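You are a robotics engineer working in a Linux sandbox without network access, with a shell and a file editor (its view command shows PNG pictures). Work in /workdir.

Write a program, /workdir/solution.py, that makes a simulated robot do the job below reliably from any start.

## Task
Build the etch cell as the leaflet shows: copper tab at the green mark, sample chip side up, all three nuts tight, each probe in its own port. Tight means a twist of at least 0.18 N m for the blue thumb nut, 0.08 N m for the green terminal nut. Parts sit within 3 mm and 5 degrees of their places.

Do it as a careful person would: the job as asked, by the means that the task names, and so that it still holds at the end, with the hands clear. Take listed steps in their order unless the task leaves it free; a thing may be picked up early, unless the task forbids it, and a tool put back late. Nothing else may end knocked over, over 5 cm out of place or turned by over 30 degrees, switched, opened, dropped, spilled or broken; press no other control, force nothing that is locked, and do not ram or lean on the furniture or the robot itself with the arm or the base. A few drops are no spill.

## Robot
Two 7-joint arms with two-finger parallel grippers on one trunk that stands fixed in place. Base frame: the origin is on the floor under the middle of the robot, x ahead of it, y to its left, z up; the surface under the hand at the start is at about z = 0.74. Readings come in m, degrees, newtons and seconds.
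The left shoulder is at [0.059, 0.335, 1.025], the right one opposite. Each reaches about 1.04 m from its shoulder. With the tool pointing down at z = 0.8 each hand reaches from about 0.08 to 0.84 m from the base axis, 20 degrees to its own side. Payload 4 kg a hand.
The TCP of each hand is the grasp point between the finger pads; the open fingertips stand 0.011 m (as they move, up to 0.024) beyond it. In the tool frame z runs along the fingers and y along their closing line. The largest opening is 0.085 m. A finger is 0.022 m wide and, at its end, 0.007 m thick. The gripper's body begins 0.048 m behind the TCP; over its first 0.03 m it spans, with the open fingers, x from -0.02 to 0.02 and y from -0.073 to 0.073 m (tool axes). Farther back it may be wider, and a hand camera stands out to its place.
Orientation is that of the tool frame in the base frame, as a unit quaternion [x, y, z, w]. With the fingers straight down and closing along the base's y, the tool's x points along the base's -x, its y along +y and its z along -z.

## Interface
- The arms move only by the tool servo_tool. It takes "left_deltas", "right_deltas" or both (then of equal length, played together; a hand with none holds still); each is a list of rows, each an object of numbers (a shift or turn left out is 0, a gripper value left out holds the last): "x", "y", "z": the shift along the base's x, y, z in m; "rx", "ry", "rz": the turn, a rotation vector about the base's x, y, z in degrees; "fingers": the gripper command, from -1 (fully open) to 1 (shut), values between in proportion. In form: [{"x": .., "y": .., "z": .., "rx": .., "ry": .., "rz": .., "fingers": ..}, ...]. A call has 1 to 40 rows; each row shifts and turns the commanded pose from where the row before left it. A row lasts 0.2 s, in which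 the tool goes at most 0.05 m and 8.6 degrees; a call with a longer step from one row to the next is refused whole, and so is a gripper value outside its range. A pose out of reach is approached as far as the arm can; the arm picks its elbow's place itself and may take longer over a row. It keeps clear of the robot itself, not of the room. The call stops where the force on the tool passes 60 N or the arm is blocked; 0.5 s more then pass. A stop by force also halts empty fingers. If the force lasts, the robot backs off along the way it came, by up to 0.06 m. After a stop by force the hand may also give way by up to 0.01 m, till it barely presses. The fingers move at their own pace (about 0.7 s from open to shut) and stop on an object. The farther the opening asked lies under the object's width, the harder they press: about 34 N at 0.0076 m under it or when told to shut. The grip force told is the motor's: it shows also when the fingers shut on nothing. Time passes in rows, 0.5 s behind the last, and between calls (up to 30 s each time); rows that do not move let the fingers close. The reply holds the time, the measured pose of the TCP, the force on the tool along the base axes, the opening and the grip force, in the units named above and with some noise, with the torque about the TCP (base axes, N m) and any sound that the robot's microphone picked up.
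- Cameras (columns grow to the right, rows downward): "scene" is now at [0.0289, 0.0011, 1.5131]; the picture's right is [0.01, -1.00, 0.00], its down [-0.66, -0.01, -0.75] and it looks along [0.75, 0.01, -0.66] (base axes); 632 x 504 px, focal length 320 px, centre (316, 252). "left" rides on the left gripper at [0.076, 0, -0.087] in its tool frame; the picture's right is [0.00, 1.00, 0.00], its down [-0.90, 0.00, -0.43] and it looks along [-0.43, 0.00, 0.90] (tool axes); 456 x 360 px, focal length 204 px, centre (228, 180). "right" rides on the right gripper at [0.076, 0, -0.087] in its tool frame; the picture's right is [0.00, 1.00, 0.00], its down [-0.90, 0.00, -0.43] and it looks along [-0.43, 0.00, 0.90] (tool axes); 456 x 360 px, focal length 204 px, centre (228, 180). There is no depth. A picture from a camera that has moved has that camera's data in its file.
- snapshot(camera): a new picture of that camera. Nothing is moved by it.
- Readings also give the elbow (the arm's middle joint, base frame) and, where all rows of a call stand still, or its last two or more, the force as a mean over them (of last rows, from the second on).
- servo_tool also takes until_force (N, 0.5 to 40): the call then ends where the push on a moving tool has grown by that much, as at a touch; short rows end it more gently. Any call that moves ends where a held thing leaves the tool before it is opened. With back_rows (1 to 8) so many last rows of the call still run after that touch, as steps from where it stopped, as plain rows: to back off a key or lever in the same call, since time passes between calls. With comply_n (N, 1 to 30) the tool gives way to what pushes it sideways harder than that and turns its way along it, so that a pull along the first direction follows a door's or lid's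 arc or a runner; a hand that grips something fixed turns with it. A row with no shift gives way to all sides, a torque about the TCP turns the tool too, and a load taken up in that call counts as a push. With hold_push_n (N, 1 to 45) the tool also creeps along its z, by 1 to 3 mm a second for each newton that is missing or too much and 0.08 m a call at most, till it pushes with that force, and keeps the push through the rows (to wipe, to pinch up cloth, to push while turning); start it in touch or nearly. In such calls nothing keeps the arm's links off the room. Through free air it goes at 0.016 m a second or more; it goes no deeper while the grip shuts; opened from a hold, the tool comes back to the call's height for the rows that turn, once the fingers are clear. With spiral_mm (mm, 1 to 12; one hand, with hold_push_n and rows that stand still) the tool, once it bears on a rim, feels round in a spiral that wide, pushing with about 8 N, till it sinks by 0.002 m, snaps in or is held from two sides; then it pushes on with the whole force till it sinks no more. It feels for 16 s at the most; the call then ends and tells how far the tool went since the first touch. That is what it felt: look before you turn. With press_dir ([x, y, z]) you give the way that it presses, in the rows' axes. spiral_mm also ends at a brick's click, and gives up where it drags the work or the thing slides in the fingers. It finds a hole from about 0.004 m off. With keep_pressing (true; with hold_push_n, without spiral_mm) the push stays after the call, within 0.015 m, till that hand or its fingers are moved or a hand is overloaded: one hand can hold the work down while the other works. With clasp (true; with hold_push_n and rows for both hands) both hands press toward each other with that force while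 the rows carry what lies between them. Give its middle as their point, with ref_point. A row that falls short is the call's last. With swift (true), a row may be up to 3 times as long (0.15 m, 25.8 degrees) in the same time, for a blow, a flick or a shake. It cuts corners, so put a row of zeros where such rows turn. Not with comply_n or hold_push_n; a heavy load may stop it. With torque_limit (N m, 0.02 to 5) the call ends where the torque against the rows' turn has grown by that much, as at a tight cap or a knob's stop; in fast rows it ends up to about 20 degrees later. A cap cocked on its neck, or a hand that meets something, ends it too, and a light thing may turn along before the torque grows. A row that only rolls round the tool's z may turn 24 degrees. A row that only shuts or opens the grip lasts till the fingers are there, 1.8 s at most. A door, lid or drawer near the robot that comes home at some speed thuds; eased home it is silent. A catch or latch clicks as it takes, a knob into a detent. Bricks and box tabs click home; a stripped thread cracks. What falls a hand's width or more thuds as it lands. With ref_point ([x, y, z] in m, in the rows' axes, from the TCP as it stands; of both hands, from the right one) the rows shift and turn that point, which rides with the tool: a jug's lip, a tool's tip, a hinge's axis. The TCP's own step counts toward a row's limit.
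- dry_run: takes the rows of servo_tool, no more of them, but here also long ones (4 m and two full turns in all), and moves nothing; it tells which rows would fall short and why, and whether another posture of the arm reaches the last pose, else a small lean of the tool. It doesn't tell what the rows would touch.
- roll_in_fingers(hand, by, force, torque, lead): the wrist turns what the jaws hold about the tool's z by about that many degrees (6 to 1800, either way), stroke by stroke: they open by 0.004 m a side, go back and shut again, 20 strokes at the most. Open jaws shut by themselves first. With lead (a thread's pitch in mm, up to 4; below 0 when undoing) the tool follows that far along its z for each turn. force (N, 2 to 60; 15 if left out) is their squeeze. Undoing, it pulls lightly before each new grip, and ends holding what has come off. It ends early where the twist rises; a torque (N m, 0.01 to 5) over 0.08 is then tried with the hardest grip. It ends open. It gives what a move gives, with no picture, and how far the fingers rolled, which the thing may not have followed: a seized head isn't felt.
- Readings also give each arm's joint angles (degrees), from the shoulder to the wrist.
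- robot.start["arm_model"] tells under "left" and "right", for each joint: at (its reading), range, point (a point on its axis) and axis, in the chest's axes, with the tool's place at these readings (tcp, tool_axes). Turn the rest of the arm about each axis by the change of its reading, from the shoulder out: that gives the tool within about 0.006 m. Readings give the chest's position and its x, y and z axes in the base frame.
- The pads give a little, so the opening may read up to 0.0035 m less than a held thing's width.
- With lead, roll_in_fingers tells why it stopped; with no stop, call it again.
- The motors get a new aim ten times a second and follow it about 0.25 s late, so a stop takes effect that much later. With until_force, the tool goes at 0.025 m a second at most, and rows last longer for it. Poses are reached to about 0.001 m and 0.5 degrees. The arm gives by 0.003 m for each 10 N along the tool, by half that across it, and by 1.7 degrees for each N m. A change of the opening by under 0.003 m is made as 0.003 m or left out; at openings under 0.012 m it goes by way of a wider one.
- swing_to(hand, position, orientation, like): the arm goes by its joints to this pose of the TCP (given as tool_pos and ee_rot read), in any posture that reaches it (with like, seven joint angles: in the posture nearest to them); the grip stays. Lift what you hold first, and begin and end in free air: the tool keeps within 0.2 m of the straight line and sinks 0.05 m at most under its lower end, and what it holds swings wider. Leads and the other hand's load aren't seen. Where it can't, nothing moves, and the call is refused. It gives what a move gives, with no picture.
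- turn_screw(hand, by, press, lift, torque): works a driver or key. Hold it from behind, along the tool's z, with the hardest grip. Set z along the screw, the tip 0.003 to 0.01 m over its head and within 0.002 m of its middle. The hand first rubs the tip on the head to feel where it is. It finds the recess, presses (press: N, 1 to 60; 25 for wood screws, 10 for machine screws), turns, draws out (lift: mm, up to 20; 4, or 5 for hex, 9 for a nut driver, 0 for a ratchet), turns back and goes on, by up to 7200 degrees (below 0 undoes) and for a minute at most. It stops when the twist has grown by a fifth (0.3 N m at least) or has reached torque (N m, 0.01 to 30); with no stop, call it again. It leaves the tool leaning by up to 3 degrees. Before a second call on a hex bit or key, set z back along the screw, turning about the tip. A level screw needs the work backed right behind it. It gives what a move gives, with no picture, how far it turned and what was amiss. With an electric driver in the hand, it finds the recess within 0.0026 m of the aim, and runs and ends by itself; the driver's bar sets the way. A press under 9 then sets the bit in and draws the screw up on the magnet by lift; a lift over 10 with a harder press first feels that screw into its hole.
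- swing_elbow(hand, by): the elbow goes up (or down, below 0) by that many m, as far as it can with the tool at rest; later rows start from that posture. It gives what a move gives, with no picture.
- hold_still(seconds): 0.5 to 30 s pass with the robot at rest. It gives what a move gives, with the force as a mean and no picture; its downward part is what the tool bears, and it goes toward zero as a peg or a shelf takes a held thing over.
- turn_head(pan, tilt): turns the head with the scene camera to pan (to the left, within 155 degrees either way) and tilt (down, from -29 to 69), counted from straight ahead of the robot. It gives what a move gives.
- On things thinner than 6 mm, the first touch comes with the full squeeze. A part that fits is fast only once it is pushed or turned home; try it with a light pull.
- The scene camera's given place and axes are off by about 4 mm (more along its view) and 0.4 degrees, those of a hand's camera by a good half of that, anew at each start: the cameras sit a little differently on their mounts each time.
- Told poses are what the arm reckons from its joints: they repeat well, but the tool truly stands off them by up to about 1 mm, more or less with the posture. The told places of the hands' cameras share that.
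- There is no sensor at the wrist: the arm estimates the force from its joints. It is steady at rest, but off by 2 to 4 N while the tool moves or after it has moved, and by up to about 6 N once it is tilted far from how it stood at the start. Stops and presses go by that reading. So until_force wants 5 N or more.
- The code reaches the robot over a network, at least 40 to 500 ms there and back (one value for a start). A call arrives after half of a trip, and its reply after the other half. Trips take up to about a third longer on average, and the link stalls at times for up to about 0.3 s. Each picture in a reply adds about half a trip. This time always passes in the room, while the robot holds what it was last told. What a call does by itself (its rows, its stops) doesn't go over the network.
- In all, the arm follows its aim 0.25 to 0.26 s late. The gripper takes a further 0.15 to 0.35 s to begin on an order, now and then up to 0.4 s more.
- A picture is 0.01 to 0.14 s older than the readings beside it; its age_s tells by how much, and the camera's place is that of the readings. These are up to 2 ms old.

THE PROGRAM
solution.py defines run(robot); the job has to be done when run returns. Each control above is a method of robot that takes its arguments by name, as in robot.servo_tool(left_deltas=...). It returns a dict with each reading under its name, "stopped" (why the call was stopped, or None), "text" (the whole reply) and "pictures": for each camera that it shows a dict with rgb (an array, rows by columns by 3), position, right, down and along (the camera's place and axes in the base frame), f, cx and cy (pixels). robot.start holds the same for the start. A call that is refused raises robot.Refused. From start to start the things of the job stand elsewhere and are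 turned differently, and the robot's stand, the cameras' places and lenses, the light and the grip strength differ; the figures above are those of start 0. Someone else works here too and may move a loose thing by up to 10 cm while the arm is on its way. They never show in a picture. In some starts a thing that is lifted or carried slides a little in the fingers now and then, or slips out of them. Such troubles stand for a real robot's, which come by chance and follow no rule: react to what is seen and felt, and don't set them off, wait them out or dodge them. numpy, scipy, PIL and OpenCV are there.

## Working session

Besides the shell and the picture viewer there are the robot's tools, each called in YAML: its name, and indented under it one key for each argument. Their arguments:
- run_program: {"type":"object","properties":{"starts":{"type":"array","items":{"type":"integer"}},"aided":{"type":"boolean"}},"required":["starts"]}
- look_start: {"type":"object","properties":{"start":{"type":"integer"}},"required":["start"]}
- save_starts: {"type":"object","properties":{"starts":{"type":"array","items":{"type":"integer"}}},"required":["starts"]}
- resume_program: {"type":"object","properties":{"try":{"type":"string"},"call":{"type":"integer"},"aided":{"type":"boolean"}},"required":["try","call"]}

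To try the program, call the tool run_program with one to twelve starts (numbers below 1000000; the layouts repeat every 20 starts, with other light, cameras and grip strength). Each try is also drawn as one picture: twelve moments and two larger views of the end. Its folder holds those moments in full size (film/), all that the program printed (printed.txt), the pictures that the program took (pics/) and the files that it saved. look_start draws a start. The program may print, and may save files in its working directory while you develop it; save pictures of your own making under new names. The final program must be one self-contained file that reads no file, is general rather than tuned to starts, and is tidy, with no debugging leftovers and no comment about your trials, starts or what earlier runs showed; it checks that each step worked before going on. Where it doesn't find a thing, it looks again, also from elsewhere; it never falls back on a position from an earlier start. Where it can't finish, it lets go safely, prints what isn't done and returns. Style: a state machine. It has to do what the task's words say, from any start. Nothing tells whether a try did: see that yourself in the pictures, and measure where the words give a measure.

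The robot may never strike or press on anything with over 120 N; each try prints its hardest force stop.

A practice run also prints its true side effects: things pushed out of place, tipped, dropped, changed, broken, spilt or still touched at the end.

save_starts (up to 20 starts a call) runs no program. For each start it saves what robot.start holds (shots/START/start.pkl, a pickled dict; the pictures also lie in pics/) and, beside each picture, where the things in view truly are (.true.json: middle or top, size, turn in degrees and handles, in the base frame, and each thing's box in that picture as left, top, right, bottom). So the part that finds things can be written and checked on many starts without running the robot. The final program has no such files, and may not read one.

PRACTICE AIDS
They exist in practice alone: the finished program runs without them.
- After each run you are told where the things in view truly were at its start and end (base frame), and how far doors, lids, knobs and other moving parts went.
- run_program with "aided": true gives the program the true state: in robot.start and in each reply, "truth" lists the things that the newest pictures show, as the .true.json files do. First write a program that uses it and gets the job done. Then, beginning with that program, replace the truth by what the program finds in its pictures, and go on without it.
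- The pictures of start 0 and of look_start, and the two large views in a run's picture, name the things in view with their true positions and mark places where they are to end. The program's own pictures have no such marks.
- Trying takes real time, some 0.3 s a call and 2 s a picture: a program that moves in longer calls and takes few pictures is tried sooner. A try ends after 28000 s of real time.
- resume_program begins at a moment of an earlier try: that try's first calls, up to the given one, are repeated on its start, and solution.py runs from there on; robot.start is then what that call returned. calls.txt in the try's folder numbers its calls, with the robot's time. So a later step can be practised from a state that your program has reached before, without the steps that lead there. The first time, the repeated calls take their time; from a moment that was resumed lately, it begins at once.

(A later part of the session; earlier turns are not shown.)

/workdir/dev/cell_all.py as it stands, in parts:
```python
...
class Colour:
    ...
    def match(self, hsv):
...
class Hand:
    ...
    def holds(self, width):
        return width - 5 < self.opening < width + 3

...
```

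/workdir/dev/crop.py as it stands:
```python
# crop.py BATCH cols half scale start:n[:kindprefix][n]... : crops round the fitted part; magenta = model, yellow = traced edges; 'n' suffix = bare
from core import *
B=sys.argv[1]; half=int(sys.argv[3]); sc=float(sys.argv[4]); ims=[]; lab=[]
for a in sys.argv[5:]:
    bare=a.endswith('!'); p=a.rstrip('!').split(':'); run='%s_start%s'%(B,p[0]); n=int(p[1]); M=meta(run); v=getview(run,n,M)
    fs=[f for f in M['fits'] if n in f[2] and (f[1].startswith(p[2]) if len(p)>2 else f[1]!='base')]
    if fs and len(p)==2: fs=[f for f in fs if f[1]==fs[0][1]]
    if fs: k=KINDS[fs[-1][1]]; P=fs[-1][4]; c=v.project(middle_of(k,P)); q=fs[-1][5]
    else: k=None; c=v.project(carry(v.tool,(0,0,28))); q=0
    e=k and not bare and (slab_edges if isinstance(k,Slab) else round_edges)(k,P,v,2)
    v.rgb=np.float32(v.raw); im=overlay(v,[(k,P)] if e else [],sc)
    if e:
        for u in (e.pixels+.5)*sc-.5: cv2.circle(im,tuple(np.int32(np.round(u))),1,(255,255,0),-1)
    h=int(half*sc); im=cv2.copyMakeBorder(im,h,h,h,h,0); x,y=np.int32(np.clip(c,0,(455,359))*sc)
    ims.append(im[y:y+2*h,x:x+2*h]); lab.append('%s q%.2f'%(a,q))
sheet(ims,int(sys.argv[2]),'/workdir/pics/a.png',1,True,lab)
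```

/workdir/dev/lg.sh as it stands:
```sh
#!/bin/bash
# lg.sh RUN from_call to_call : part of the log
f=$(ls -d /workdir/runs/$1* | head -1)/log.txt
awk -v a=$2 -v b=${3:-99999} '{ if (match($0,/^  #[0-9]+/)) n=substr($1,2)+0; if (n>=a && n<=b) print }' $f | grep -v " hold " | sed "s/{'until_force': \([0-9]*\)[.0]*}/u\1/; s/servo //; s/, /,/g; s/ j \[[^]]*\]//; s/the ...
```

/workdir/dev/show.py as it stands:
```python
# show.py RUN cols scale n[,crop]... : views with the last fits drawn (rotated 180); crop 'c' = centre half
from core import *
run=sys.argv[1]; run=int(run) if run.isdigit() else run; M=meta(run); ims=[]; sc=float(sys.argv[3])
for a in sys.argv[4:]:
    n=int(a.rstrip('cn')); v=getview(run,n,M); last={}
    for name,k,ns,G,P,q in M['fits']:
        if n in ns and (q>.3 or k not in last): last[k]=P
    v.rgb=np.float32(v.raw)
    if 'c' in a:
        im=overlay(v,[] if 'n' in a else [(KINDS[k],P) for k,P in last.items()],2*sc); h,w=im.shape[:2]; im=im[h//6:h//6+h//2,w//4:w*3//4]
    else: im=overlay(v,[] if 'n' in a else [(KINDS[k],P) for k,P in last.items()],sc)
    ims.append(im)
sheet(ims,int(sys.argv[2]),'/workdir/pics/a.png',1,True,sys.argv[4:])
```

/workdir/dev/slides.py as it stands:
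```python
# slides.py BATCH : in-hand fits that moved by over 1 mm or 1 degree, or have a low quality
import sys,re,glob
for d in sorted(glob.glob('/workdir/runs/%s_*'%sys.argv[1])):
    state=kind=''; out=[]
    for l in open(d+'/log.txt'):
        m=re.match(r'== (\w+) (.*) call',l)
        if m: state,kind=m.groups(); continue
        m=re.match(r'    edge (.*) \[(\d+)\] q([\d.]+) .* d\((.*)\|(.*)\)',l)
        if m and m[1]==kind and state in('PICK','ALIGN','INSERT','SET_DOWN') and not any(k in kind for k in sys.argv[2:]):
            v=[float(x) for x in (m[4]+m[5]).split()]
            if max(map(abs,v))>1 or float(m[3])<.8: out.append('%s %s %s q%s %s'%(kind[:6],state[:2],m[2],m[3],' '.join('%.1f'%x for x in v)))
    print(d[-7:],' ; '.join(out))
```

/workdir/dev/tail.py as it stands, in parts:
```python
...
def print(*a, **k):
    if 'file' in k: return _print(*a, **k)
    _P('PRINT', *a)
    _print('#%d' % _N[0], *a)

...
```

```bash
cd /workdir/dev; grep -h "any \|round [a-z]* probe" ../runs/018_start20/log.txt | tail -40 | cut -c1-150; grep -h "found" ../runs/018_start26/log.txt
```

```text
    any yellow probe [38] q0.85 [793.2 -273.6 738.7 y-0.4 t19.6] d(22.04 4.43 4.75 | -0.4 -19.6 -0.5)
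    round blue probe [35, 32] q0.83 [761.6 -228.4 750.0 y0.0 t0.0] d(-1.41 -3.04 0.00 | 0.0 0.0 0.0)
    round blue probe [38, 35] q0.00 [762.5 -316.5 750.0 y0.0 t0.0] d(-1.72 -3.18 0.00 | 0.0 0.0 0.0)
    round blue probe [41, 38, 35] q0.00 [762.7 -360.3 750.0 y0.0 t0.0] d(-2.02 -3.01 0.00 | 0.0 0.0 0.0)
    round red probe [38, 35] q0.87 [762.4 -316.5 750.0 y0.0 t0.0] d(-1.72 -3.18 0.00 | 0.0 0.0 0.0)
    round red probe [41, 38, 35] q0.00 [762.7 -360.3 750.0 y0.0 t0.0] d(-2.03 -3.01 0.00 | 0.0 0.0 0.0)
    round black probe [41, 38, 35] q0.52 [762.0 -360.3 750.0 y0.0 t0.0] d(-2.80 -2.94 0.00 | 0.0 0.0 0.0)
    any purple chip sample [140, 137] q0.94 [525.0 155.4 747.3 y0.0 t0.0] d(-0.07 0.32 -0.69 | 0.0 0.0 0.0)
    any orange ring [264, 267] q0.97 [597.7 -331.2 748.5 y0.0 t0.0] d(-0.20 0.13 0.46 | 0.0 0.0 0.0)
    any orange ring [306, 303] q0.97 [600.6 -378.5 747.5 y0.0 t0.0] d(-0.24 -0.28 -0.47 | 0.0 0.0 0.0)
    any orange ring [337, 340] q0.97 [600.9 -378.6 747.9 y0.0 t0.0] d(-0.06 0.03 -0.73 | 0.0 0.0 0.0)
    any blue thumb nut [379, 376] q0.90 [507.6 -272.3 747.5 y0.0 t0.0] d(0.48 -0.43 -0.55 | 0.0 0.0 0.0)
    any blue thumb nut [391, 394] q0.90 [507.7 -271.9 748.3 y0.0 t0.0] d(0.13 0.40 0.26 | 0.0 0.0 0.0)
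    any blue thumb nut [445, 442] q0.96 [535.8 -379.9 748.4 y0.0 t0.0] d(-0.07 0.09 0.45 | 0.0 0.0 0.0)
    any green terminal nut [497, 500] q0.96 [483.7 325.7 741.7 y0.2 t26.0] d(4.31 -0.91 0.75 | -6.0 -25.3 -1.1)
    any green terminal nut [524, 527] q0.97 [468.6 -0.1 740.3 y0.0 t0.0] d(-1.67 -0.30 0.50 | 0.0 0.0 0.0)
    any yellow probe [746, 749] q0.19 [768.1 -273.8 737.1 y0.0 t0.0] d(-6.41 -0.65 1.56 | 0.0 0.0 0.0)
    round yellow probe [746, 749] q0.88 [762.7 -272.3 750.0 y0.0 t0.0] d(-0.91 -2.92 0.00 | 0.0 0.0 0.0)
    round yellow probe [753, 756] q0.86 [762.5 -272.1 750.0 y0.0 t0.0] d(-0.15 0.15 0.00 | 0.0 0.0 0.0)
    round yellow probe [761] q0.86 [763.2 -272.0 750.0 y-150.0 t0.0] d(-0.61 0.24 0.00 | 0.0 0.0 -0.0)
    round black probe [792, 795] q0.47 [762.6 -360.3 750.0 y0.0 t0.0] d(0.64 0.02 0.00 | 0.0 0.0 0.0)
    round black probe [800] q0.71 [763.8 -360.2 750.0 y-165.0 t0.0] d(-1.16 0.22 0.00 | 0.0 0.0 0.0)
    round blue probe [831, 834] q0.89 [762.4 -228.1 750.0 y0.0 t0.0] d(0.83 0.26 0.00 | 0.0 0.0 0.0)
    round blue probe [839] q0.85 [762.5 -228.2 750.0 y-135.0 t0.0] d(0.01 0.11 0.00 | 0.0 0.0 0.0)
    round red probe [870, 873] q0.90 [762.5 -316.3 750.0 y0.0 t0.0] d(0.06 0.19 0.00 | 0.0 0.0 0.0)
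    round red probe [878] q0.88 [762.8 -316.0 750.0 y-135.0 t0.0] d(-0.38 -0.02 0.00 | 0.0 0.0 0.0)
    any red probe [950, 953] q0.56 [748.0 -319.9 785.2 y0.0 t0.0] d(-9.23 -0.81 -3.11 | 0.0 0.0 0.0)
    round red probe [953, 950] q0.00 [765.5 -228.7 750.0 y0.0 t0.0] d(2.54 -3.40 0.00 | 0.0 0.0 0.0)
    round red probe [953, 950] q0.00 [765.3 -268.5 750.0 y0.0 t0.0] d(1.75 0.83 0.00 | 0.0 0.0 0.0)
    round red probe [950, 953] q0.00 [765.0 -310.3 750.0 y0.0 t0.0] d(0.87 3.01 0.00 | 0.0 0.0 0.0)
    round red probe [950, 953] q0.00 [767.0 -357.3 750.0 y0.0 t0.0] d(2.18 -0.00 0.00 | 0.0 0.0 0.0)
    any red probe [950, 953] q0.82 [730.7 -304.8 754.7 y0.8 t89.4] d(-0.98 56.95 55.68 | 89.4 0.7 0.7)
    any red probe [960, 957] q0.85 [730.7 -305.3 753.1 y0.9 t88.7] d(-0.89 55.44 54.09 | 88.7 0.7 0.7)
    any red probe [964, 967] q0.80 [731.4 -304.3 755.9 y0.6 t90.5] d(-0.19 56.94 56.86 | 90.5 0.5 0.5)
    round red probe [989] q0.00 [760.5 -231.1 750.0 y0.0 t0.0] d(-2.47 -2.47 0.00 | 0.0 0.0 0.0)
    round red probe [989, 995] q0.00 [761.4 -271.8 750.0 y0.0 t0.0] d(-1.48 0.81 0.00 | 0.0 0.0 0.0)
    round red probe [995, 989] q0.00 [761.2 -315.3 750.0 y0.0 t0.0] d(-1.66 1.33 0.00 | 0.0 0.0 0.0)
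    round red probe [995, 989] q0.00 [762.9 -363.6 750.0 y0.0 t0.0] d(0.04 -3.00 0.00 | 0.0 0.0 0.0)
    any red probe [995, 989] q0.85 [731.1 -305.6 753.6 y0.6 t90.0] d(-0.75 56.12 54.63 | 90.0 0.4 0.4)
    any red probe [1002, 999] q0.81 [730.8 -305.4 752.4 y-0.7 t87.2] d(-0.82 56.18 53.41 | 85.1 21.8 -21.7)
    found base [668.4 -92.2 740.0 y-89.9 t0.0]
    found plate tray [640.4 185.2 740.0 y-90.2 t0.0]
    found cell tray [640.7 -344.8 740.0 y-89.9 t0.0]
    found leaflet [640.7 -344.8 740.0 y-89.9 t0.0]
    found copper plate [529.6 293.7 752.0 y98.4 t4.9]
    found beige sample plate [672.7 184.9 756.0 y89.9 t0.0]
    found purple chip sample [525.1 105.1 748.0 y0.0 t0.0]
    found black seal plate [750.6 184.9 756.0 y89.7 t0.0]
    found white cell body [685.2 -344.5 748.0 y89.9 t0.0]
    found orange ring [600.4 -372.6 748.0 y0.0 t0.0]
    found orange ring [600.5 -428.4 748.0 y0.0 t0.0]
    found blue thumb nut [515.5 -335.8 748.0 y0.0 t0.0]
    found blue thumb nut [677.5 617.3 737.0 y0.0 t0.0]
    found green terminal nut [808.5 156.8 750.7 y77.3 t90.0]
    found grey lid [595.4 -282.8 748.0 y90.2 t0.0]
    found yellow probe [762.2 -322.7 750.0 y0.0 t0.0]
    found black probe [759.8 -410.1 750.0 y0.0 t0.0]
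    found blue probe [762.4 -278.7 750.0 y0.0 t0.0]
    found red probe [761.1 -366.4 750.0 y0.0 t0.0]
    found base [668.4 -92.5 740.0 y-90.0 t0.0]
    found plate tray [640.7 184.6 740.0 y-90.0 t0.0]
    found cell tray [640.5 -344.6 740.0 y-89.9 t0.0]
    found leaflet [640.5 -344.6 740.0 y-89.9 t0.0]
    found copper plate [668.6 -92.2 761.0 y-90.0 t0.0]
    found beige sample plate [668.2 -92.4 766.0 y-90.1 t0.0]
    found purple chip sample [524.8 104.7 748.0 y0.0 t0.0]
    found black seal plate [750.5 184.7 756.0 y90.0 t0.0]
    found white cell body [685.0 -344.7 748.0 y90.0 t0.0]
    found orange ring [600.2 -372.9 748.0 y0.0 t0.0]
    found orange ring [600.3 -428.6 748.0 y0.0 t0.0]
    found blue thumb nut [515.2 -335.7 748.0 y0.0 t0.0]
    found blue thumb nut [725.2 698.2 762.3 y179.2 t104.0]
    found grey lid [595.1 -282.9 748.0 y90.1 t0.0]
    found yellow probe [761.7 -322.5 750.0 y0.0 t0.0]
    found black probe [687.1 -1.2 768.9 y5.1 t101.8]
    found blue probe [762.1 -278.7 750.0 y0.0 t0.0]
    found red probe [761.9 -366.5 750.0 y0.0 t0.0]
```

```bash
cd /workdir/dev; python3 show.py 018_start20 3 1 950n 957n 960n; cp ../pics/a.png ../pics/b.png;  python3 show.py 018_start26 4 0.8 8n 11n 14n 17n 32n 35n 38n 41n
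```

```text
Traceback (most recent call last):
  File "/workdir/dev/show.py", line 5, in <module>
    n=int(a.rstrip('cn')); v=getview(run,n,M); last={}
                             ~~~~~~~^^^^^^^^^
  File "/workdir/dev/core.py", line 22, in getview
    d=rundir(run); p,tcp,name,opening=pickle.load(open('%s/views/%03d.pkl'%(d,n),'rb'))
                                                  ~~~~^^^^^^^^^^^^^^^^^^^^^^^^^^^^^^^^
FileNotFoundError: [Errno 2] No such file or directory: '/workdir/runs/018_start26/views/008.pkl'
```

View /workdir/pics/b.png

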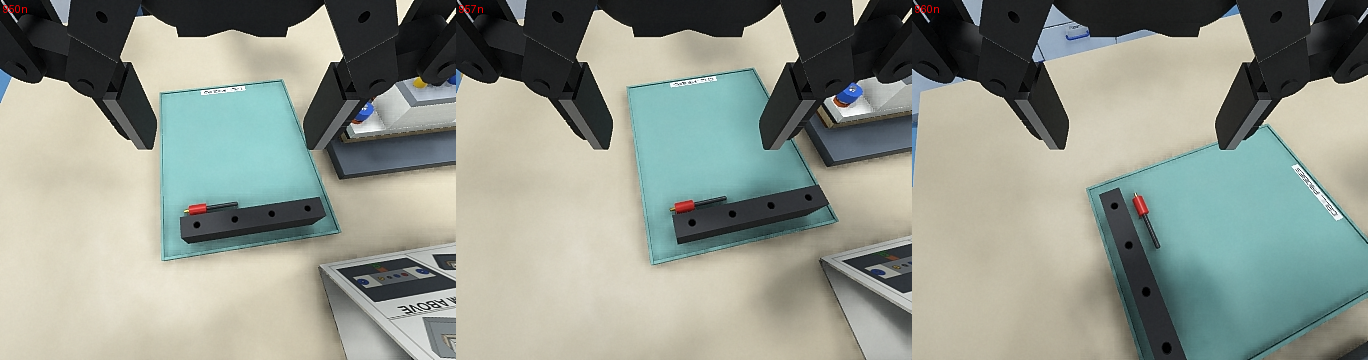

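View /workdir/pics/a.png

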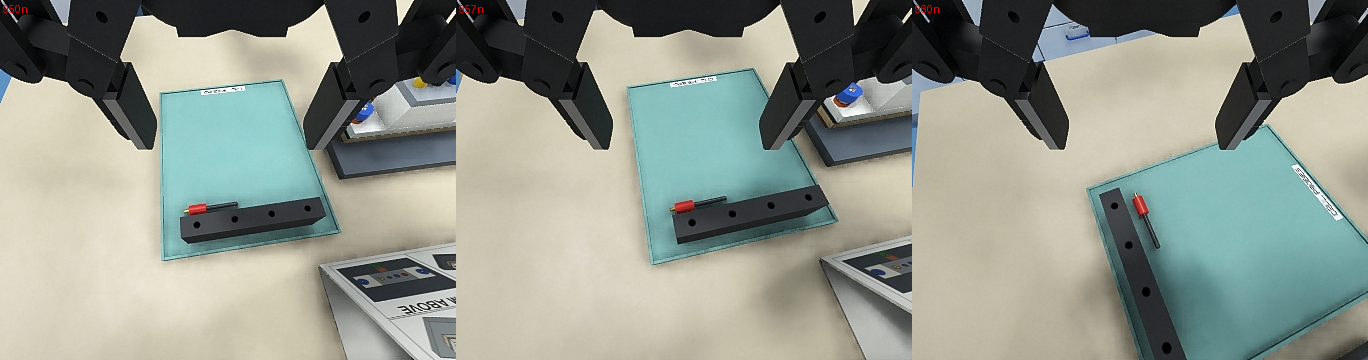

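```bash
cd /workdir/dev; ls ../runs/018_start26/views | grep png | head -30 | tr '\n' ' '; grep -n "chip" ../runs/018_start22/log.txt | head -24 | cut -c1-150; grep "edge .* probe" ../runs/018_start20/log.txt | cut -c1-150 | head -44
```

```text
006.png 009.png 012.png 015.png 018.png 021.png 024.png 027.png 032.png 035.png 038.png 041.png 044.png 047.png 050.png 053.png 058.png 061.png 067.png 073.png 077.png 087.png 090.png 095.png 101.png 104.png 107.png 110.png 119.png 122.png 73:    any purple chip sample [9, 6] q0.97 [517.8 188.0 748.6 y0.0 t0.0] d(0.17 -0.14 -1.39 | 0.0 0.0 0.0)
96:    found purple chip sample [517.8 188.0 748.0 y0.0 t0.0]
212:== LOCATE purple chip sample call 132 real 312
218:    any purple chip sample [139, 136] q0.95 [517.5 188.4 749.0 y0.0 t0.0] d(-0.25 0.44 1.02 | 0.0 0.0 0.0)
219:== CHOOSE purple chip sample call 139 real 326
221:== PICK purple chip sample call 140 real 327
226:    round purple chip sample [144] q0.96 [517.7 188.8 748.0 y90.0 t0.0] d(0.39 -0.24 0.00 | 0.0 0.0 0.0)
232:    edge purple chip sample [150] q0.60 [517.7 189.8 802.7 y90.2 t0.0] d(1.06 0.00 -0.09 | -0.0 0.0 -0.0)
233:PRINT purple chip sample: it does not sit in the fingers as it should
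234:== RECOVER purple chip sample call 150 real 346
241:== NEXT_STEP purple chip sample call 156 real 365
242:== LOCATE purple chip sample call 156 real 365
248:    any purple chip sample [160, 163] q0.95 [517.6 188.2 749.1 y0.0 t0.0] d(-0.48 0.01 1.32 | 0.0 0.0 0.0)
249:== CHOOSE purple chip sample call 163 real 380
251:== PICK purple chip sample call 164 real 382
256:    round purple chip sample [168] q0.95 [517.9 188.6 748.0 y90.0 t0.0] d(0.40 -0.26 0.00 | 0.0 0.0 0.0)
262:    edge purple chip sample [174] q0.55 [517.7 189.3 802.5 y90.0 t0.1] d(1.03 0.01 -0.09 | 0.0 0.0 -0.0)
263:PRINT purple chip sample: it does not sit in the fingers as it should
264:== RECOVER purple chip sample call 174 real 400
271:== NEXT_STEP purple chip sample call 180 real 418
272:== LOCATE purple chip sample call 180 real 418
278:    any purple chip sample [184, 187] q0.97 [517.5 189.4 747.9 y0.0 t0.0] d(0.26 0.52 -0.26 | 0.0 0.0 0.0)
279:== CHOOSE purple chip sample call 187 real 429
281:== PICK purple chip sample call 188 real 430
    edge yellow probe [767] q1.00 [762.4 -271.1 804.6 y-150.2 t0.4] d(0.31 -0.00 0.02 | 0.0 -0.4 0.0)
    edge yellow probe [770] q0.91 [640.4 -62.2 860.4 y-90.3 t0.8] d(-0.70 0.02 0.00 | 0.0 0.7 -0.0)
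    edge yellow probe [773] q0.92 [640.6 -63.3 851.8 y-89.8 t0.5] d(0.77 -0.01 -0.01 | -0.0 -0.6 0.0)
    edge yellow probe [776] q0.83 [640.8 -63.1 838.6 y-89.8 t0.6] d(0.12 -0.01 0.00 | 0.0 -0.1 0.0)
    edge yellow probe [785, 788] q0.98 [640.6 -63.2 801.7 y-90.8 t0.4] d(0.15 -0.05 -0.25 | 0.1 -0.4 -0.0)
    edge black probe [806] q0.82 [762.5 -359.8 805.4 y-164.6 t0.3] d(0.62 -0.00 -0.01 | 0.0 -0.5 -0.0)
    edge black probe [809] q1.00 [640.5 -40.3 891.8 y-90.2 t0.2] d(0.32 -0.00 -0.00 | 0.0 -0.3 0.0)
    edge black probe [812] q0.73 [640.9 -40.0 852.4 y-89.8 t0.3] d(-0.20 0.01 0.02 | 0.0 0.0 0.0)
    edge black probe [815] q0.82 [640.7 -40.0 839.0 y-90.1 t0.1] d(0.33 -0.01 -0.01 | -0.0 -0.2 0.0)
    edge black probe [824, 827] q1.00 [640.4 -40.3 801.3 y-90.7 t0.1] d(0.34 0.03 -0.76 | -0.1 0.1 -0.0)
    edge blue probe [845] q1.00 [762.1 -228.7 804.3 y-134.9 t0.3] d(0.27 0.01 -0.00 | -0.0 -0.3 0.0)
    edge blue probe [848] q1.00 [640.5 -17.0 891.7 y-90.2 t0.2] d(0.19 0.05 0.00 | -0.0 -0.2 0.0)
    edge blue probe [851] q1.00 [640.7 -17.1 852.1 y-90.2 t0.1] d(-0.20 0.01 -0.00 | 0.0 0.2 -0.0)
    edge blue probe [854] q0.87 [640.9 -16.5 839.1 y-90.2 t0.3] d(0.20 0.00 0.01 | -0.0 -0.2 -0.0)
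    edge blue probe [863, 866] q0.98 [641.0 -17.1 801.6 y-90.6 t0.5] d(0.35 -0.07 -0.69 | 0.0 -0.5 0.0)
    edge red probe [884] q1.00 [762.1 -316.9 804.7 y-134.9 t0.4] d(0.59 0.00 -0.04 | -0.0 -0.3 -0.0)
    edge red probe [887] q1.00 [641.0 6.0 891.8 y-90.4 t0.0] d(0.31 0.01 -0.02 | 0.0 -0.2 0.0)
    edge red probe [890] q0.71 [640.9 8.4 851.8 y-89.9 t1.9] d(-2.14 -0.02 0.06 | -0.0 1.9 0.0)
    edge red probe [890] q0.71 [640.9 8.4 851.1 y-89.9 t2.3] d(-2.10 -0.02 -0.65 | -0.0 2.3 0.0)
    edge red probe [893] q0.75 [641.5 9.0 850.5 y-89.9 t1.9] d(-2.00 -0.01 0.04 | -0.0 1.7 0.0)
    edge red probe [893] q0.75 [641.5 8.8 850.0 y-89.9 t2.1] d(-1.81 -0.01 -0.53 | -0.0 1.9 0.0)
    edge red probe [896] q0.73 [640.6 8.5 849.3 y-89.9 t2.0] d(-2.42 -0.01 0.04 | -0.0 2.1 0.0)
    edge red probe [896] q0.73 [640.6 8.5 849.1 y-89.9 t2.2] d(-2.38 -0.00 -0.17 | -0.0 2.3 0.0)
    edge red probe [899] q0.73 [640.7 8.1 848.2 y-90.0 t1.2] d(-1.46 -0.01 0.02 | -0.0 1.1 0.0)
    edge red probe [902] q0.55 [641.3 6.4 843.7 y-90.0 t0.3] d(-0.03 0.01 -0.01 | -0.0 0.3 0.0)
    edge red probe [906] q0.64 [641.3 6.1 892.0 y-90.0 t0.4] d(0.63 -0.01 0.02 | 0.0 -0.7 -0.0)
    edge red probe [909] q0.91 [641.0 9.5 852.2 y-90.4 t3.3] d(-3.59 0.00 0.08 | -0.0 3.2 0.0)
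    edge red probe [909] q0.92 [641.0 9.6 852.0 y-90.4 t3.5] d(-3.63 0.01 -0.05 | -0.0 3.4 0.0)
    edge red probe [912] q0.75 [641.2 9.7 850.7 y-90.1 t3.0] d(-3.46 -0.00 0.06 | -0.0 3.0 0.0)
    edge red probe [912] q0.83 [641.2 10.1 851.6 y-90.1 t2.7] d(-3.91 -0.00 0.97 | -0.0 2.7 0.0)
    edge red probe [915] q0.67 [641.5 9.1 849.0 y-90.0 t0.4] d(-2.83 -0.01 -0.11 | -0.0 0.5 -0.0)
    edge red probe [915] q0.67 [641.5 9.0 848.8 y-90.0 t0.5] d(-2.76 -0.01 -0.28 | -0.0 0.5 -0.0)
    edge red probe [918] q0.75 [641.1 8.4 847.8 y-90.1 t0.1] d(-0.61 0.01 -0.09 | 0.0 -0.5 0.0)
    edge red probe [921] q0.73 [641.1 5.7 843.5 y-89.9 t1.4] d(2.20 -0.01 -0.09 | 0.0 -1.9 -0.0)
    edge red probe [921] q0.73 [641.1 5.5 843.0 y-89.9 t1.2] d(2.49 -0.01 -0.60 | 0.0 -1.8 -0.0)
    edge red probe [925] q0.67 [641.0 6.9 891.7 y-89.9 t1.0] d(-1.52 -0.05 0.10 | -0.0 1.4 0.0)
    edge red probe [925] q0.67 [641.0 6.8 891.4 y-89.9 t0.9] d(-1.40 -0.02 -0.22 | -0.0 1.4 0.0)
    edge red probe [928] q0.67 [640.6 3.1 852.4 y-90.0 t4.0] d(2.81 0.06 -0.15 | 0.0 -4.0 -0.0)
    edge red probe [928] q0.67 [640.6 2.7 851.5 y-90.0 t3.7] d(3.22 0.05 -1.00 | 0.0 -3.7 -0.0)
    edge red probe [931] q0.50 [641.3 8.9 850.9 y-90.0 t3.8] d(-3.51 0.00 0.41 | -0.0 4.0 0.0)
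    edge red probe [931] q0.50 [641.3 9.0 850.9 y-90.0 t3.9] d(-3.57 0.00 0.45 | -0.0 4.1 0.0)
    edge red probe [934] q0.86 [641.2 8.7 849.4 y-90.3 t1.7] d(-1.97 0.01 0.08 | -0.0 1.5 -0.0)
    edge red probe [934] q0.77 [641.2 8.7 849.2 y-90.3 t1.6] d(-1.94 -0.00 -0.12 | -0.0 1.4 0.0)
    edge red probe [937] q0.77 [641.1 8.0 848.8 y-90.3 t0.5] d(-0.19 0.02 -0.12 | 0.0 -0.8 -0.0)
```

```bash
cd /workdir/dev; python3 crop.py 018 6 45 2.5 22:139! 22:144! 22:150! 20:767! 20:770! 20:773! 20:806! 20:809! 20:812! 20:845! 20:848! 20:851! 20:884! 20:887! 20:890! 20:902! 20:866! 20:863!
```

```text
(no output)
```

View /workdir/pics/a.png

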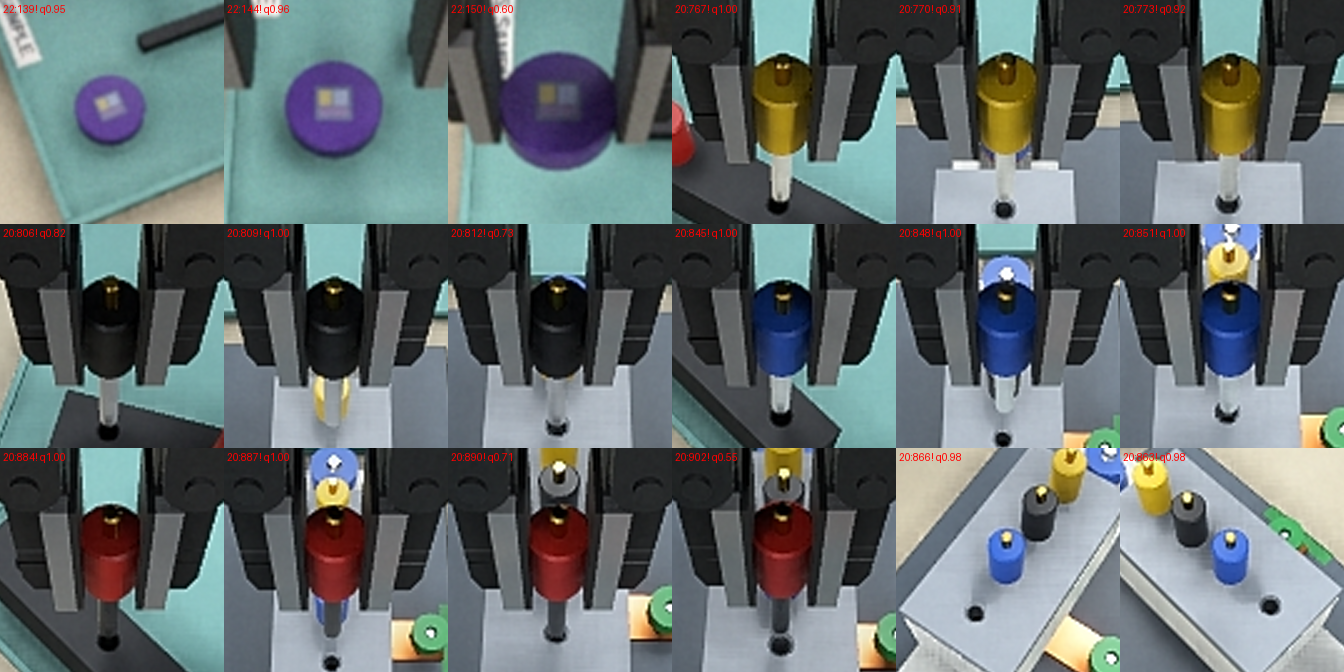

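```bash
cd /workdir/dev; ./lg.sh 018_start20 899 906 150 | grep -v "edge [bg]"; ./lg.sh 018_start20 937 948 150| grep -v "edge [bg]"; ./lg.sh 018_start20 773 780 150| grep -v "edge [bg]"; python3 slides.py 018 2>&1 | head -30
```

```text
  #900 t1880 r n8 u7 pos [641.4,6.7,917.8] F [-0.8,-0.7,0.6] open 14.1 gf 38 STOP stopped in row 8 (right hand): force
    edge red probe [902] q0.55 [641.3 6.4 843.7 y-90.0 t0.3] d(-0.03 0.01 -0.01 | -0.0 0.3 0.0)
  #903 t1883 r n5 u25 pos [641.4,6.7,930.3] F [-1.5,0.3,-2.0] open 14.1 gf 38 
== ALIGN red probe call 903 real 3712
  #904 t1885 r n5  pos [641.3,6.3,966.2] F [-1.5,2.0,-0.8] open 14.1 gf 37 
    edge red probe [906] q0.64 [641.3 6.1 892.0 y-90.0 t0.4] d(0.63 -0.01 0.02 | 0.0 -0.7 -0.0)
  #938 t1918 r n8 u7 pos [640.5,4.0,917.3] F [0.4,3.7,0.7] open 14.1 gf 37 STOP stopped in row 8 (right hand): force
    edge red probe [940] q0.92 [641.0 4.8 841.8 y-90.0 t0.5] d(3.19 0.02 0.09 | 0.0 -0.8 -0.0)
    edge red probe [940] q0.57 [641.0 4.4 841.1 y-90.0 t1.4] d(3.63 -0.02 -0.59 | 0.0 -1.7 -0.0)
  #941 t1921 r n5 u25 pos [641.6,2.9,931.5] F [-0.1,2.9,-2.3] open 14.1 gf 38 
PRINT red probe: it does not go in
== RECOVER red probe call 941 real 3875
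  #942 t1926 r n23  pos [734.0,-320.0,967.7] F [-0.7,2.0,-0.3] open 14.1 gf 38 
  #943 t1935 r n40 u7 pos [755.5,-320.8,864.6] F [1.3,0.9,-0.5] open 14.1 gf 38 STOP stopped in row 39 (right hand): force
  #944 t1936 r n1  pos [755.4,-320.6,864.7] F [1.2,0.8,-0.6] open 24.3 gf 0 
  #945 t1937 r n4 u7 pos [755.4,-320.2,876.4] F [-0.9,0.3,-1.1] open 24.3 gf 0 
  #946 t1939 r n3  pos [748.8,-320.6,923.1] F [-1.6,3.1,0.0] open 24.3 gf 0 
== NEXT_STEP red probe call 946 real 3900
== LOCATE red probe call 946 real 3900
  #947 t1940 r n1  pos [748.7,-320.5,922.9] F [-1.7,3.1,-0.1] open 85.1 gf 0 
  #948 t1943 r n12  pos [749.7,-320.4,944.8] F [-2.0,1.1,-0.3] open 85.1 gf 0 
  #774 t1688 r n11 u7 pos [640.5,-63.6,911.4] F [-0.2,0.5,-0.5] open 14.1 gf 38 
    edge yellow probe [776] q0.83 [640.8 -63.1 838.6 y-89.8 t0.6] d(0.12 -0.01 0.00 | 0.0 -0.1 0.0)
  #777 t1692 r n12 u9 pos [640.4,-63.9,877.9] F [-1.0,1.3,2.7] open 14.1 gf 38 
  #778 t1693 r n4 u7 pos [640.7,-64.0,874.7] F [-0.2,1.1,3.2] open 14.1 gf 38 
  #779 t1694 r n1  pos [640.7,-64.0,874.6] F [-0.7,1.1,2.5] open 23.6 gf 0 
  #780 t1696 r n3 u7 pos [640.5,-63.9,886.2] F [-1.1,2.4,-1.3] open 23.6 gf 0 
== CHECK yellow probe call 780 real 3444
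start20 purple AL 154 q0.70 0.1 0.0 -0.0 -0.0 0.0 0.0 ; green  PI 511 q1.00 1.2 0.0 0.5 0.0 -0.0 -0.0 ; grey l AL 725 q0.87 1.2 0.1 0.9 -0.3 0.2 0.0 ; grey l AL 728 q0.77 -0.4 0.0 -0.3 0.1 -0.0 -0.0 ; black  AL 812 q0.73 -0.2 0.0 0.0 0.0 0.0 0.0 ; red pr AL 890 q0.71 -2.1 -0.0 0.1 -0.0 1.9 0.0 ; red pr AL 890 q0.71 -2.1 -0.0 -0.7 -0.0 2.3 0.0 ; red pr AL 893 q0.75 -2.0 -0.0 0.0 -0.0 1.7 0.0 ; red pr AL 893 q0.75 -1.8 -0.0 -0.5 -0.0 1.9 0.0 ; red pr AL 896 q0.73 -2.4 -0.0 0.0 -0.0 2.1 0.0 ; red pr AL 896 q0.73 -2.4 -0.0 -0.2 -0.0 2.3 0.0 ; red pr AL 899 q0.73 -1.5 -0.0 0.0 -0.0 1.1 0.0 ; red pr IN 902 q0.55 -0.0 0.0 -0.0 -0.0 0.3 0.0 ; red pr AL 906 q0.64 0.6 -0.0 0.0 0.0 -0.7 -0.0 ; red pr AL 909 q0.91 -3.6 0.0 0.1 -0.0 3.2 0.0 ; red pr AL 909 q0.92 -3.6 0.0 -0.1 -0.0 3.4 0.0 ; red pr AL 912 q0.75 -3.5 -0.0 0.1 -0.0 3.0 0.0 ; red pr AL 912 q0.83 -3.9 -0.0 1.0 -0.0 2.7 0.0 ; red pr AL 915 q0.67 -2.8 -0.0 -0.1 -0.0 0.5 -0.0 ; red pr AL 915 q0.67 -2.8 -0.0 -0.3 -0.0 0.5 -0.0 ; red pr AL 918 q0.75 -0.6 0.0 -0.1 0.0 -0.5 0.0 ; red pr IN 921 q0.73 2.2 -0.0 -0.1 0.0 -1.9 -0.0 ; red pr IN 921 q0.73 2.5 -0.0 -0.6 0.0 -1.8 -0.0 ; red pr AL 925 q0.67 -1.5 -0.1 0.1 -0.0 1.4 0.0 ; red pr AL 925 q0.67 -1.4 -0.0 -0.2 -0.0 1.4 0.0 ; red pr AL 928 q0.67 2.8 0.1 -0.1 0.0 -4.0 -0.0 ; red pr AL 928 q0.67 3.2 0.1 -1.0 0.0 -3.7 -0.0 ; red pr AL 931 q0.50 -3.5 0.0 0.4 -0.0 4.0 0.0 ; red pr AL 931 q0.50 -3.6 0.0 0.5 -0.0 4.1 0.0 ; red pr AL 934 q0.86 -2.0 0.0 0.1 -0.0 1.5 -0.0 ; red pr AL 934 q0.77 -1.9 -0.0 -0.1 -0.0 1.4 0.0 ; red pr AL 937 q0.77 -0.2 0.0 -0.1 0.0 -0.8 -0.0 ; red pr IN 940 q0.92 3.2 0.0 0.1 0.0 -0.8 -0.0 ; red pr IN 940 q0.57 3.6 -0.0 -0.6 0.0 -1.7 -0.0
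start21 copper AL 75 q1.00 -0.6 0.2 -3.7 0.8 4.6 0.0 ; purple PI 154 q0.69 0.1 -0.0 0.0 0.0 0.0 0.0 ; purple AL 157 q0.57 -0.0 0.0 -0.0 -0.0 -0.0 0.0 ; purple PI 181 q0.62 -0.2 -0.0 0.0 -0.0 -0.0 0.0 ; purple AL 184 q0.64 0.1 -0.0 -0.0 0.0 0.0 -0.0 ; purple IN 199 q0.74 -0.3 0.0 0.0 -0.0 -0.0 0.0 ; green  PI 701 q0.96 0.0 -0.2 -1.1 -0.0 0.0 0.0 ; green  SE 704 q0.60 -0.0 -0.1 0.1 0.0 -0.0 0.0 ; green  PI 728 q0.45 0.0 -0.0 -2.2 -0.0 -0.0 0.0 ; green  PI 728 q1.00 4.1 0.0 -0.5 0.0 -8.7 0.0 ; green  SE 731 q0.81 0.2 0.0 1.5 0.0 -0.0 0.0 ; green  SE 731 q0.96 0.9 -0.0 2.0 0.0 -3.8 0.0
start22 purple PI 150 q0.60 1.1 0.0 -0.1 -0.0 0.0 -0.0 ; purple PI 174 q0.55 1.0 0.0 -0.1 0.0 0.0 -0.0 ; purple PI 198 q0.60 0.8 0.0 -0.1 -0.0 0.0 0.0 ; purple PI 250 q0.60 1.3 -0.0 -0.1 0.0 -0.0 0.0
start23 purple PI 150 q0.55 0.2 0.0 0.0 0.0 0.0 -0.0 ; purple PI 174 q0.55 0.6 0.0 -0.0 0.0 -0.0 0.0 ; purple PI 198 q0.55 0.5 0.0 -0.0 0.0 0.0 0.0 ; purple PI 250 q0.53 0.5 0.0 -0.0 0.0 0.0 0.0
start25 purple PI 150 q0.53 1.1 -0.0 0.0 0.0 -0.0 0.0 ; purple PI 174 q0.53 1.4 -0.0 -0.0 -0.0 0.0 0.0 ; purple PI 198 q0.53 1.3 0.0 -0.0 0.0 -0.0 0.0 ; purple PI 250 q0.53 1.3 0.0 0.0 -0.0 -0.0 0.0
start26 
start35 purple PI 179 q0.62 0.4 -0.0 0.0 0.0 -0.0 0.0 ; purple AL 182 q0.56 0.2 0.0 0.0 -0.0 0.0 -0.0 ; purple PI 206 q0.60 0.3 -0.0 -0.0 -0.0 -0.0 0.0 ; purple AL 209 q0.55 0.2 0.0 -0.0 -0.0 0.0 0.0 ; purple PI 233 q0.59 0.5 -0.0 0.0 0.0 -0.0 0.0 ; purple PI 285 q0.54 0.5 0.0 0.0 0.0 0.0 0.0
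start39 grey l AL 702 q0.89 2.0 -0.0 1.1 -0.1 0.8 -0.1 ; grey l AL 705 q0.84 -1.4 -0.0 -0.7 -0.3 -0.5 0.1 ; black  AL 785 q0.73 -3.3 -0.0 0.1 -0.0 2.9 0.0 ; black  AL 785 q0.73 -3.2 -0.0 -0.1 -0.0 3.1 0.0 ; black  AL 788 q1.00 -3.6 -0.0 0.1 -0.0 3.0 -0.0 ; black  AL 788 q0.91 -3.8 -0.0 0.6 -0.0 2.9 -0.0 ; black  AL 791 q0.92 -2.8 -0.0 0.1 -0.0 2.5 0.0 ; black  AL 791 q0.75 -3.0 -0.0 0.4 -0.0 2.5 0.0 ; black  AL 794 q0.64 -1.7 -0.0 0.1 -0.0 1.6 -0.0 ; black  AL 794 q0.64 -1.8 -0.0 0.2 -0.0 1.6 0.0 ; black  IN 797 q0.64 -0.9 -0.0 0.0 -0.0 0.9 0.0 ; black  AL 801 q0.75 -4.0 0.0 -0.3 -0.0 0.4 0.0 ; black  AL 801 q0.75 -3.4 0.0 -1.4 -0.0 0.9 0.0 ; black  AL 804 q0.82 -3.3 -0.1 0.0 -0.0 1.8 0.0 ; black  AL 804 q0.83 -3.2 -0.1 -0.3 -0.0 1.9 0.0 ; black  AL 807 q0.65 -1.5 -0.1 0.2 -0.0 1.8 -0.0 ; black  AL 807 q0.61 -1.7 -0.1 0.6 -0.0 1.6 -0.0 ; black  AL 810 q0.59 -4.5 -0.1 0.2 -0.0 3.3 -0.0 ; black  AL 810 q0.68 -4.8 -0.0 0.8 -0.0 3.3 0.0 ; black  AL 813 q0.57 -2.3 0.1 -0.3 0.0 0.5 0.0 ; black  AL 813 q0.57 -1.9 0.1 -0.9 -0.0 0.9 0.0 ; black  IN 816 q0.60 0.8 0.1 0.1 -0.0 -0.2 0.0 ; black  AL 820 q0.39 3.6 -0.0 -0.2 0.0 -3.1 -0.0 ; black  AL 820 q0.33 3.8 -0.0 -0.4 0.0 -3.2 -0.0 ; black  AL 823 q0.69 0.7 -0.0 0.0 0.0 -0.4 0.0 ; black  AL 826 q0.56 1.9 -0.1 -0.1 0.0 -1.6 -0.0 ; black  AL 826 q0.50 2.1 -0.0 -0.5 0.0 -1.6 -0.0 ; black  AL 829 q0.56 -3.4 0.0 0.3 -0.0 2.9 0.0 ; black  AL 829 q0.56 -3.3 0.0 0.1 -0.0 3.1 0.0 ; black  AL 832 q0.50 -3.3 0.0 0.3 -0.0 2.8 0.0 ; black  AL 832 q0.55 -3.3 0.0 0.2 -0.0 3.0 0.0 ; black  IN 835 q0.60 1.6 -0.0 -0.1 0.0 -1.4 -0.0 ; black  IN 835 q0.60 1.6 -0.0 -0.1 0.0 -1.5 -0.0 ; black  PI 863 q0.00 0.0 -0.0 0.0 -0.0 -0.0 -0.0
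```

```bash
cd /workdir/dev; f=../runs/018_start20/log.txt; grep -n "PRINT" ../runs/018_start2[01]/log.txt ../runs/018_start39/log.txt | cut -c12-140; awk '/== ALIGN orange/{c++} c==2' $f | head -30 | sed "s/ j \[[^]]*\]//" | cut -c1-150
```

```text
_start20/log.txt:285:PRINT LENIENT purple chip sample it is not seen in its seat
_start20/log.txt:479:PRINT orange ring: it does not go in
_start20/log.txt:554:PRINT blue thumb nut: it is no longer where it was seen
_start20/log.txt:1008:PRINT yellow probe: looking for it
_start20/log.txt:1310:PRINT red probe: it does not go in
_start20/log.txt:1326:PRINT red probe: looking for it
_start20/log.txt:1340:PRINT red probe: no way was found to take it
_start20/log.txt:1351:PRINT red probe: no way was found to take it
_start20/log.txt:1419:PRINT red probe: no way was found to take it
_start20/log.txt:1422:PRINT Not done: red probe.
_start21/log.txt:170:PRINT beige sample plate: looking for it
_start21/log.txt:252:PRINT purple chip sample: it does not sit in the fingers as it should
_start21/log.txt:687:PRINT blue thumb nut: it does not go in
_start21/log.txt:860:PRINT blue thumb nut: it does not get tight
_start21/log.txt:981:PRINT green terminal nut: it does not sit in the fingers as it should
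_start21/log.txt:1031:PRINT green terminal nut: looking for it
_start21/log.txt:1050:PRINT green terminal nut: it is no longer where it was seen
_start21/log.txt:1064:PRINT green terminal nut: looking for it
_start21/log.txt:1086:PRINT green terminal nut: it is no longer where it was seen
_start21/log.txt:1167:PRINT green terminal nut: looking for it
_start21/log.txt:1198:PRINT green terminal nut: it is nowhere to be seen
_start21/log.txt:1201:PRINT Not done: green terminal nut, grey lid, yellow probe, black probe, blue probe, red probe.
_start39/log.txt:162:PRINT beige sample plate: looking for it
_start39/log.txt:289:PRINT LENIENT purple chip sample it is not seen in its seat
_start39/log.txt:1160:PRINT black probe: it does not go in
_start39/log.txt:1193:PRINT black probe: it does not sit in the fingers as it should
_start39/log.txt:1218:PRINT black probe: it is no longer where it was seen
_start39/log.txt:1305:PRINT black probe: the fingers did not get hold of it
_start39/log.txt:1311:PRINT Not done: black probe, blue probe, red probe.
== ALIGN orange ring call 317 real 622
  #318 t512 servo r n20  pos [638.7, -114.7, 882.1] F [-0.2, 1.3, -0.7] open 22.0 gf 37 
  #319 hold [638.7, -115.0, 882.3] F [-0.28, 1.12, -0.65]
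    edge orange ring [320] q1.00 [638.8 -115.5 856.6 y-90.3 t0.2] d(-0.01 0.00 0.00 | -0.0 -0.0 -0.0)
    edge base [320] q1.00 [640.2 -28.3 739.8 y-90.6 t0.0] d(-0.98 0.32 -0.24 | 0.0 0.0 0.1)
    edge base [320] q1.00 [640.2 -28.3 739.7 y-90.6 t0.0] d(-0.98 0.32 -0.25 | 0.0 0.0 0.1)
  #321 t516 servo r n9 {'until_force': 7.0} pos [639.5, -114.1, 849.2] F [-0.3, 1.9, 1.5] open 22.0 gf 38 
  #322 hold [639.4, -114.1, 849.7] F [-0.24, 2.01, 1.46]
    edge orange ring [323] q1.00 [639.5 -114.6 824.0 y-90.3 t0.2] d(0.00 0.01 -0.00 | 0.0 0.0 0.0)
    edge base [323] q0.87 [640.2 -28.6 739.6 y-90.7 t0.0] d(0.37 0.08 -0.42 | 0.0 0.0 -0.1)
    edge base [323] q0.87 [640.2 -28.6 739.6 y-90.7 t0.0] d(0.37 0.08 -0.42 | 0.0 0.0 -0.1)
== INSERT orange ring call 323 real 635
  #324 t520 servo r n12 {'until_force': 7.0} pos [639.9, -113.8, 841.8] F [-1.2, 1.7, 0.6] open 22.0 gf 38 STOP stopped in row 12 (right hand): the fo
  #325 hold [640.2, -113.6, 842.3] F [-1.13, 1.83, 0.77]
    edge orange ring [326] q1.00 [640.3 -114.0 816.6 y-89.8 t0.3] d(-0.03 0.01 0.00 | 0.0 -0.0 0.0)
  #327 t523 servo r n4 {'until_force': 25} pos [639.7, -113.8, 853.0] F [-1.2, 0.3, -2.0] open 22.0 gf 38 
PRINT orange ring: it does not go in
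== RECOVER orange ring call 327 real 649
  #328 t527 servo r n19  pos [600.2, -378.5, 880.9] F [-1.4, 2.7, -0.7] open 22.0 gf 38 
  #329 t535 servo r n35 {'until_force': 7.0} pos [601.1, -378.3, 779.5] F [0.5, 2.2, 1.1] open 22.0 gf 38 
  #330 t537 servo r n6 {'until_force': 7.0} pos [601.0, -378.3, 774.3] F [0.4, 1.2, 0.8] open 22.0 gf 38 
  #331 t538 servo r n1  pos [601.0, -378.2, 774.3] F [0.3, 1.1, 0.8] open 32.5 gf 0 
  #332 t539 servo r n4 {'until_force': 7.0} pos [601.0, -378.4, 786.2] F [-0.2, 0.2, -1.9] open 32.5 gf 0 
  #333 t541 servo r n5  pos [600.6, -377.9, 882.1] F [-2.0, 1.1, -2.0] open 32.5 gf 0 
== NEXT_STEP orange ring call 333 real 669
== LOCATE orange ring call 333 real 669
  #334 t542 servo r n1  pos [600.7, -378.0, 882.0] F [-1.9, 1.0, -1.7] open 85.1 gf 0 
  #335 t546 servo r n16  pos [610.3, -381.1, 881.7] F [-0.4, 0.6, 0.2] open 85.1 gf 0 
  #336 hold [610.4, -381.2, 882.0] F [-0.42, 0.52, 0.17]
  #338 t551 servo r n17  pos [604.7, -369.3, 881.8] F [1.5, 2.5, -0.6] open 85.1 gf 0 
```

```bash
cd /workdir/dev; cat > scat.py <<'E'
import re,glob,sys,numpy as np
# lateral motion between the last ALIGN hold and the first INSERT hold
for f in sorted(glob.glob('/workdir/runs/%s_*/log.txt'%sys.argv[1])):
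    st=None; holds=[]; out=[]
    for l in open(f):
        if l.startswith('=='):
            if l.split()[1]=='ALIGN': holds=[]; kind=l.split()[2]
            st=l.split()[1]; first=True
        m=re.match(r'  #(\d+) hold \[(.*?)\]',l)
        if m:
            p=np.array(eval(m.group(2)))
            if st=='ALIGN': holds.append(p)
            elif st=='INSERT' and first:
                first=False; out.append('%s#%s n%d (%.1f %.1f)'%(kind[:4],m.group(1),len(holds)-1,*(p-holds[-1])[:2]))
    print(f.split('/')[3][4:],'; '.join(out))
E
python3 scat.py 018
```

```text
start20 copp#80 n1 (0.8 0.0); beig#119 n1 (-0.6 -0.5); purp#168 n4 (-0.5 -0.2); blac#207 n1 (-0.1 -0.2); whit#247 n1 (-0.1 0.4); oran#286 n1 (0.5 0.5); oran#325 n1 (0.8 0.5); oran#359 n1 (0.6 0.2); blue#413 n1 (0.1 -0.2); blue#467 n2 (0.4 0.5); gree#549 n2 (0.2 -0.2); grey#730 n2 (-0.1 0.1); yell#775 n1 (0.2 0.3); blac#814 n1 (0.1 0.3); blue#853 n1 (0.2 0.8); red#901 n4 (0.6 -0.4); red#920 n4 (-0.3 -1.3); red#939 n4 (0.1 -1.0)
start21 copp#83 n2 (-0.2 -0.3); beig#122 n1 (0.2 0.3); purp#198 n4 (0.7 -0.1); blac#237 n1 (0.2 0.1); whit#277 n1 (-0.1 0.1); oran#316 n1 (0.1 0.6); oran#355 n1 (0.2 0.7); blue#424 n2 (0.1 -0.4); blue#482 n1 (-0.1 0.5); blue#519 n2 (0.6 -0.2)
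start22 copp#80 n1 (-0.5 -0.4); beig#119 n1 (-0.2 0.6)
start23 copp#80 n1 (-0.3 0.4); beig#119 n1 (-0.1 -0.1)
start25 copp#80 n1 (-0.6 -0.3); beig#119 n1 (0.2 -0.4)
start26 copp#109 n1 (0.2 -0.3); beig#149 n1 (0.1 0.0)
start35 copp#108 n1 (0.2 0.3); beig#147 n1 (0.3 0.5)
start39 copp#80 n1 (0.3 -0.5); beig#132 n1 (0.4 0.0); purp#175 n2 (-0.4 0.6); blac#214 n1 (-0.6 -0.2); whit#254 n1 (0.2 0.0); oran#293 n1 (-0.3 0.5); oran#332 n1 (0.0 0.9); blue#371 n1 (0.8 0.5); blue#422 n1 (-0.1 0.3); gree#501 n1 (0.6 0.6); grey#710 n4 (-0.2 0.4); yell#748 n1 (0.4 0.4); blac#796 n4 (0.0 -0.1); blac#815 n4 (-0.3 -0.5); blac#834 n4 (0.2 1.3)
```

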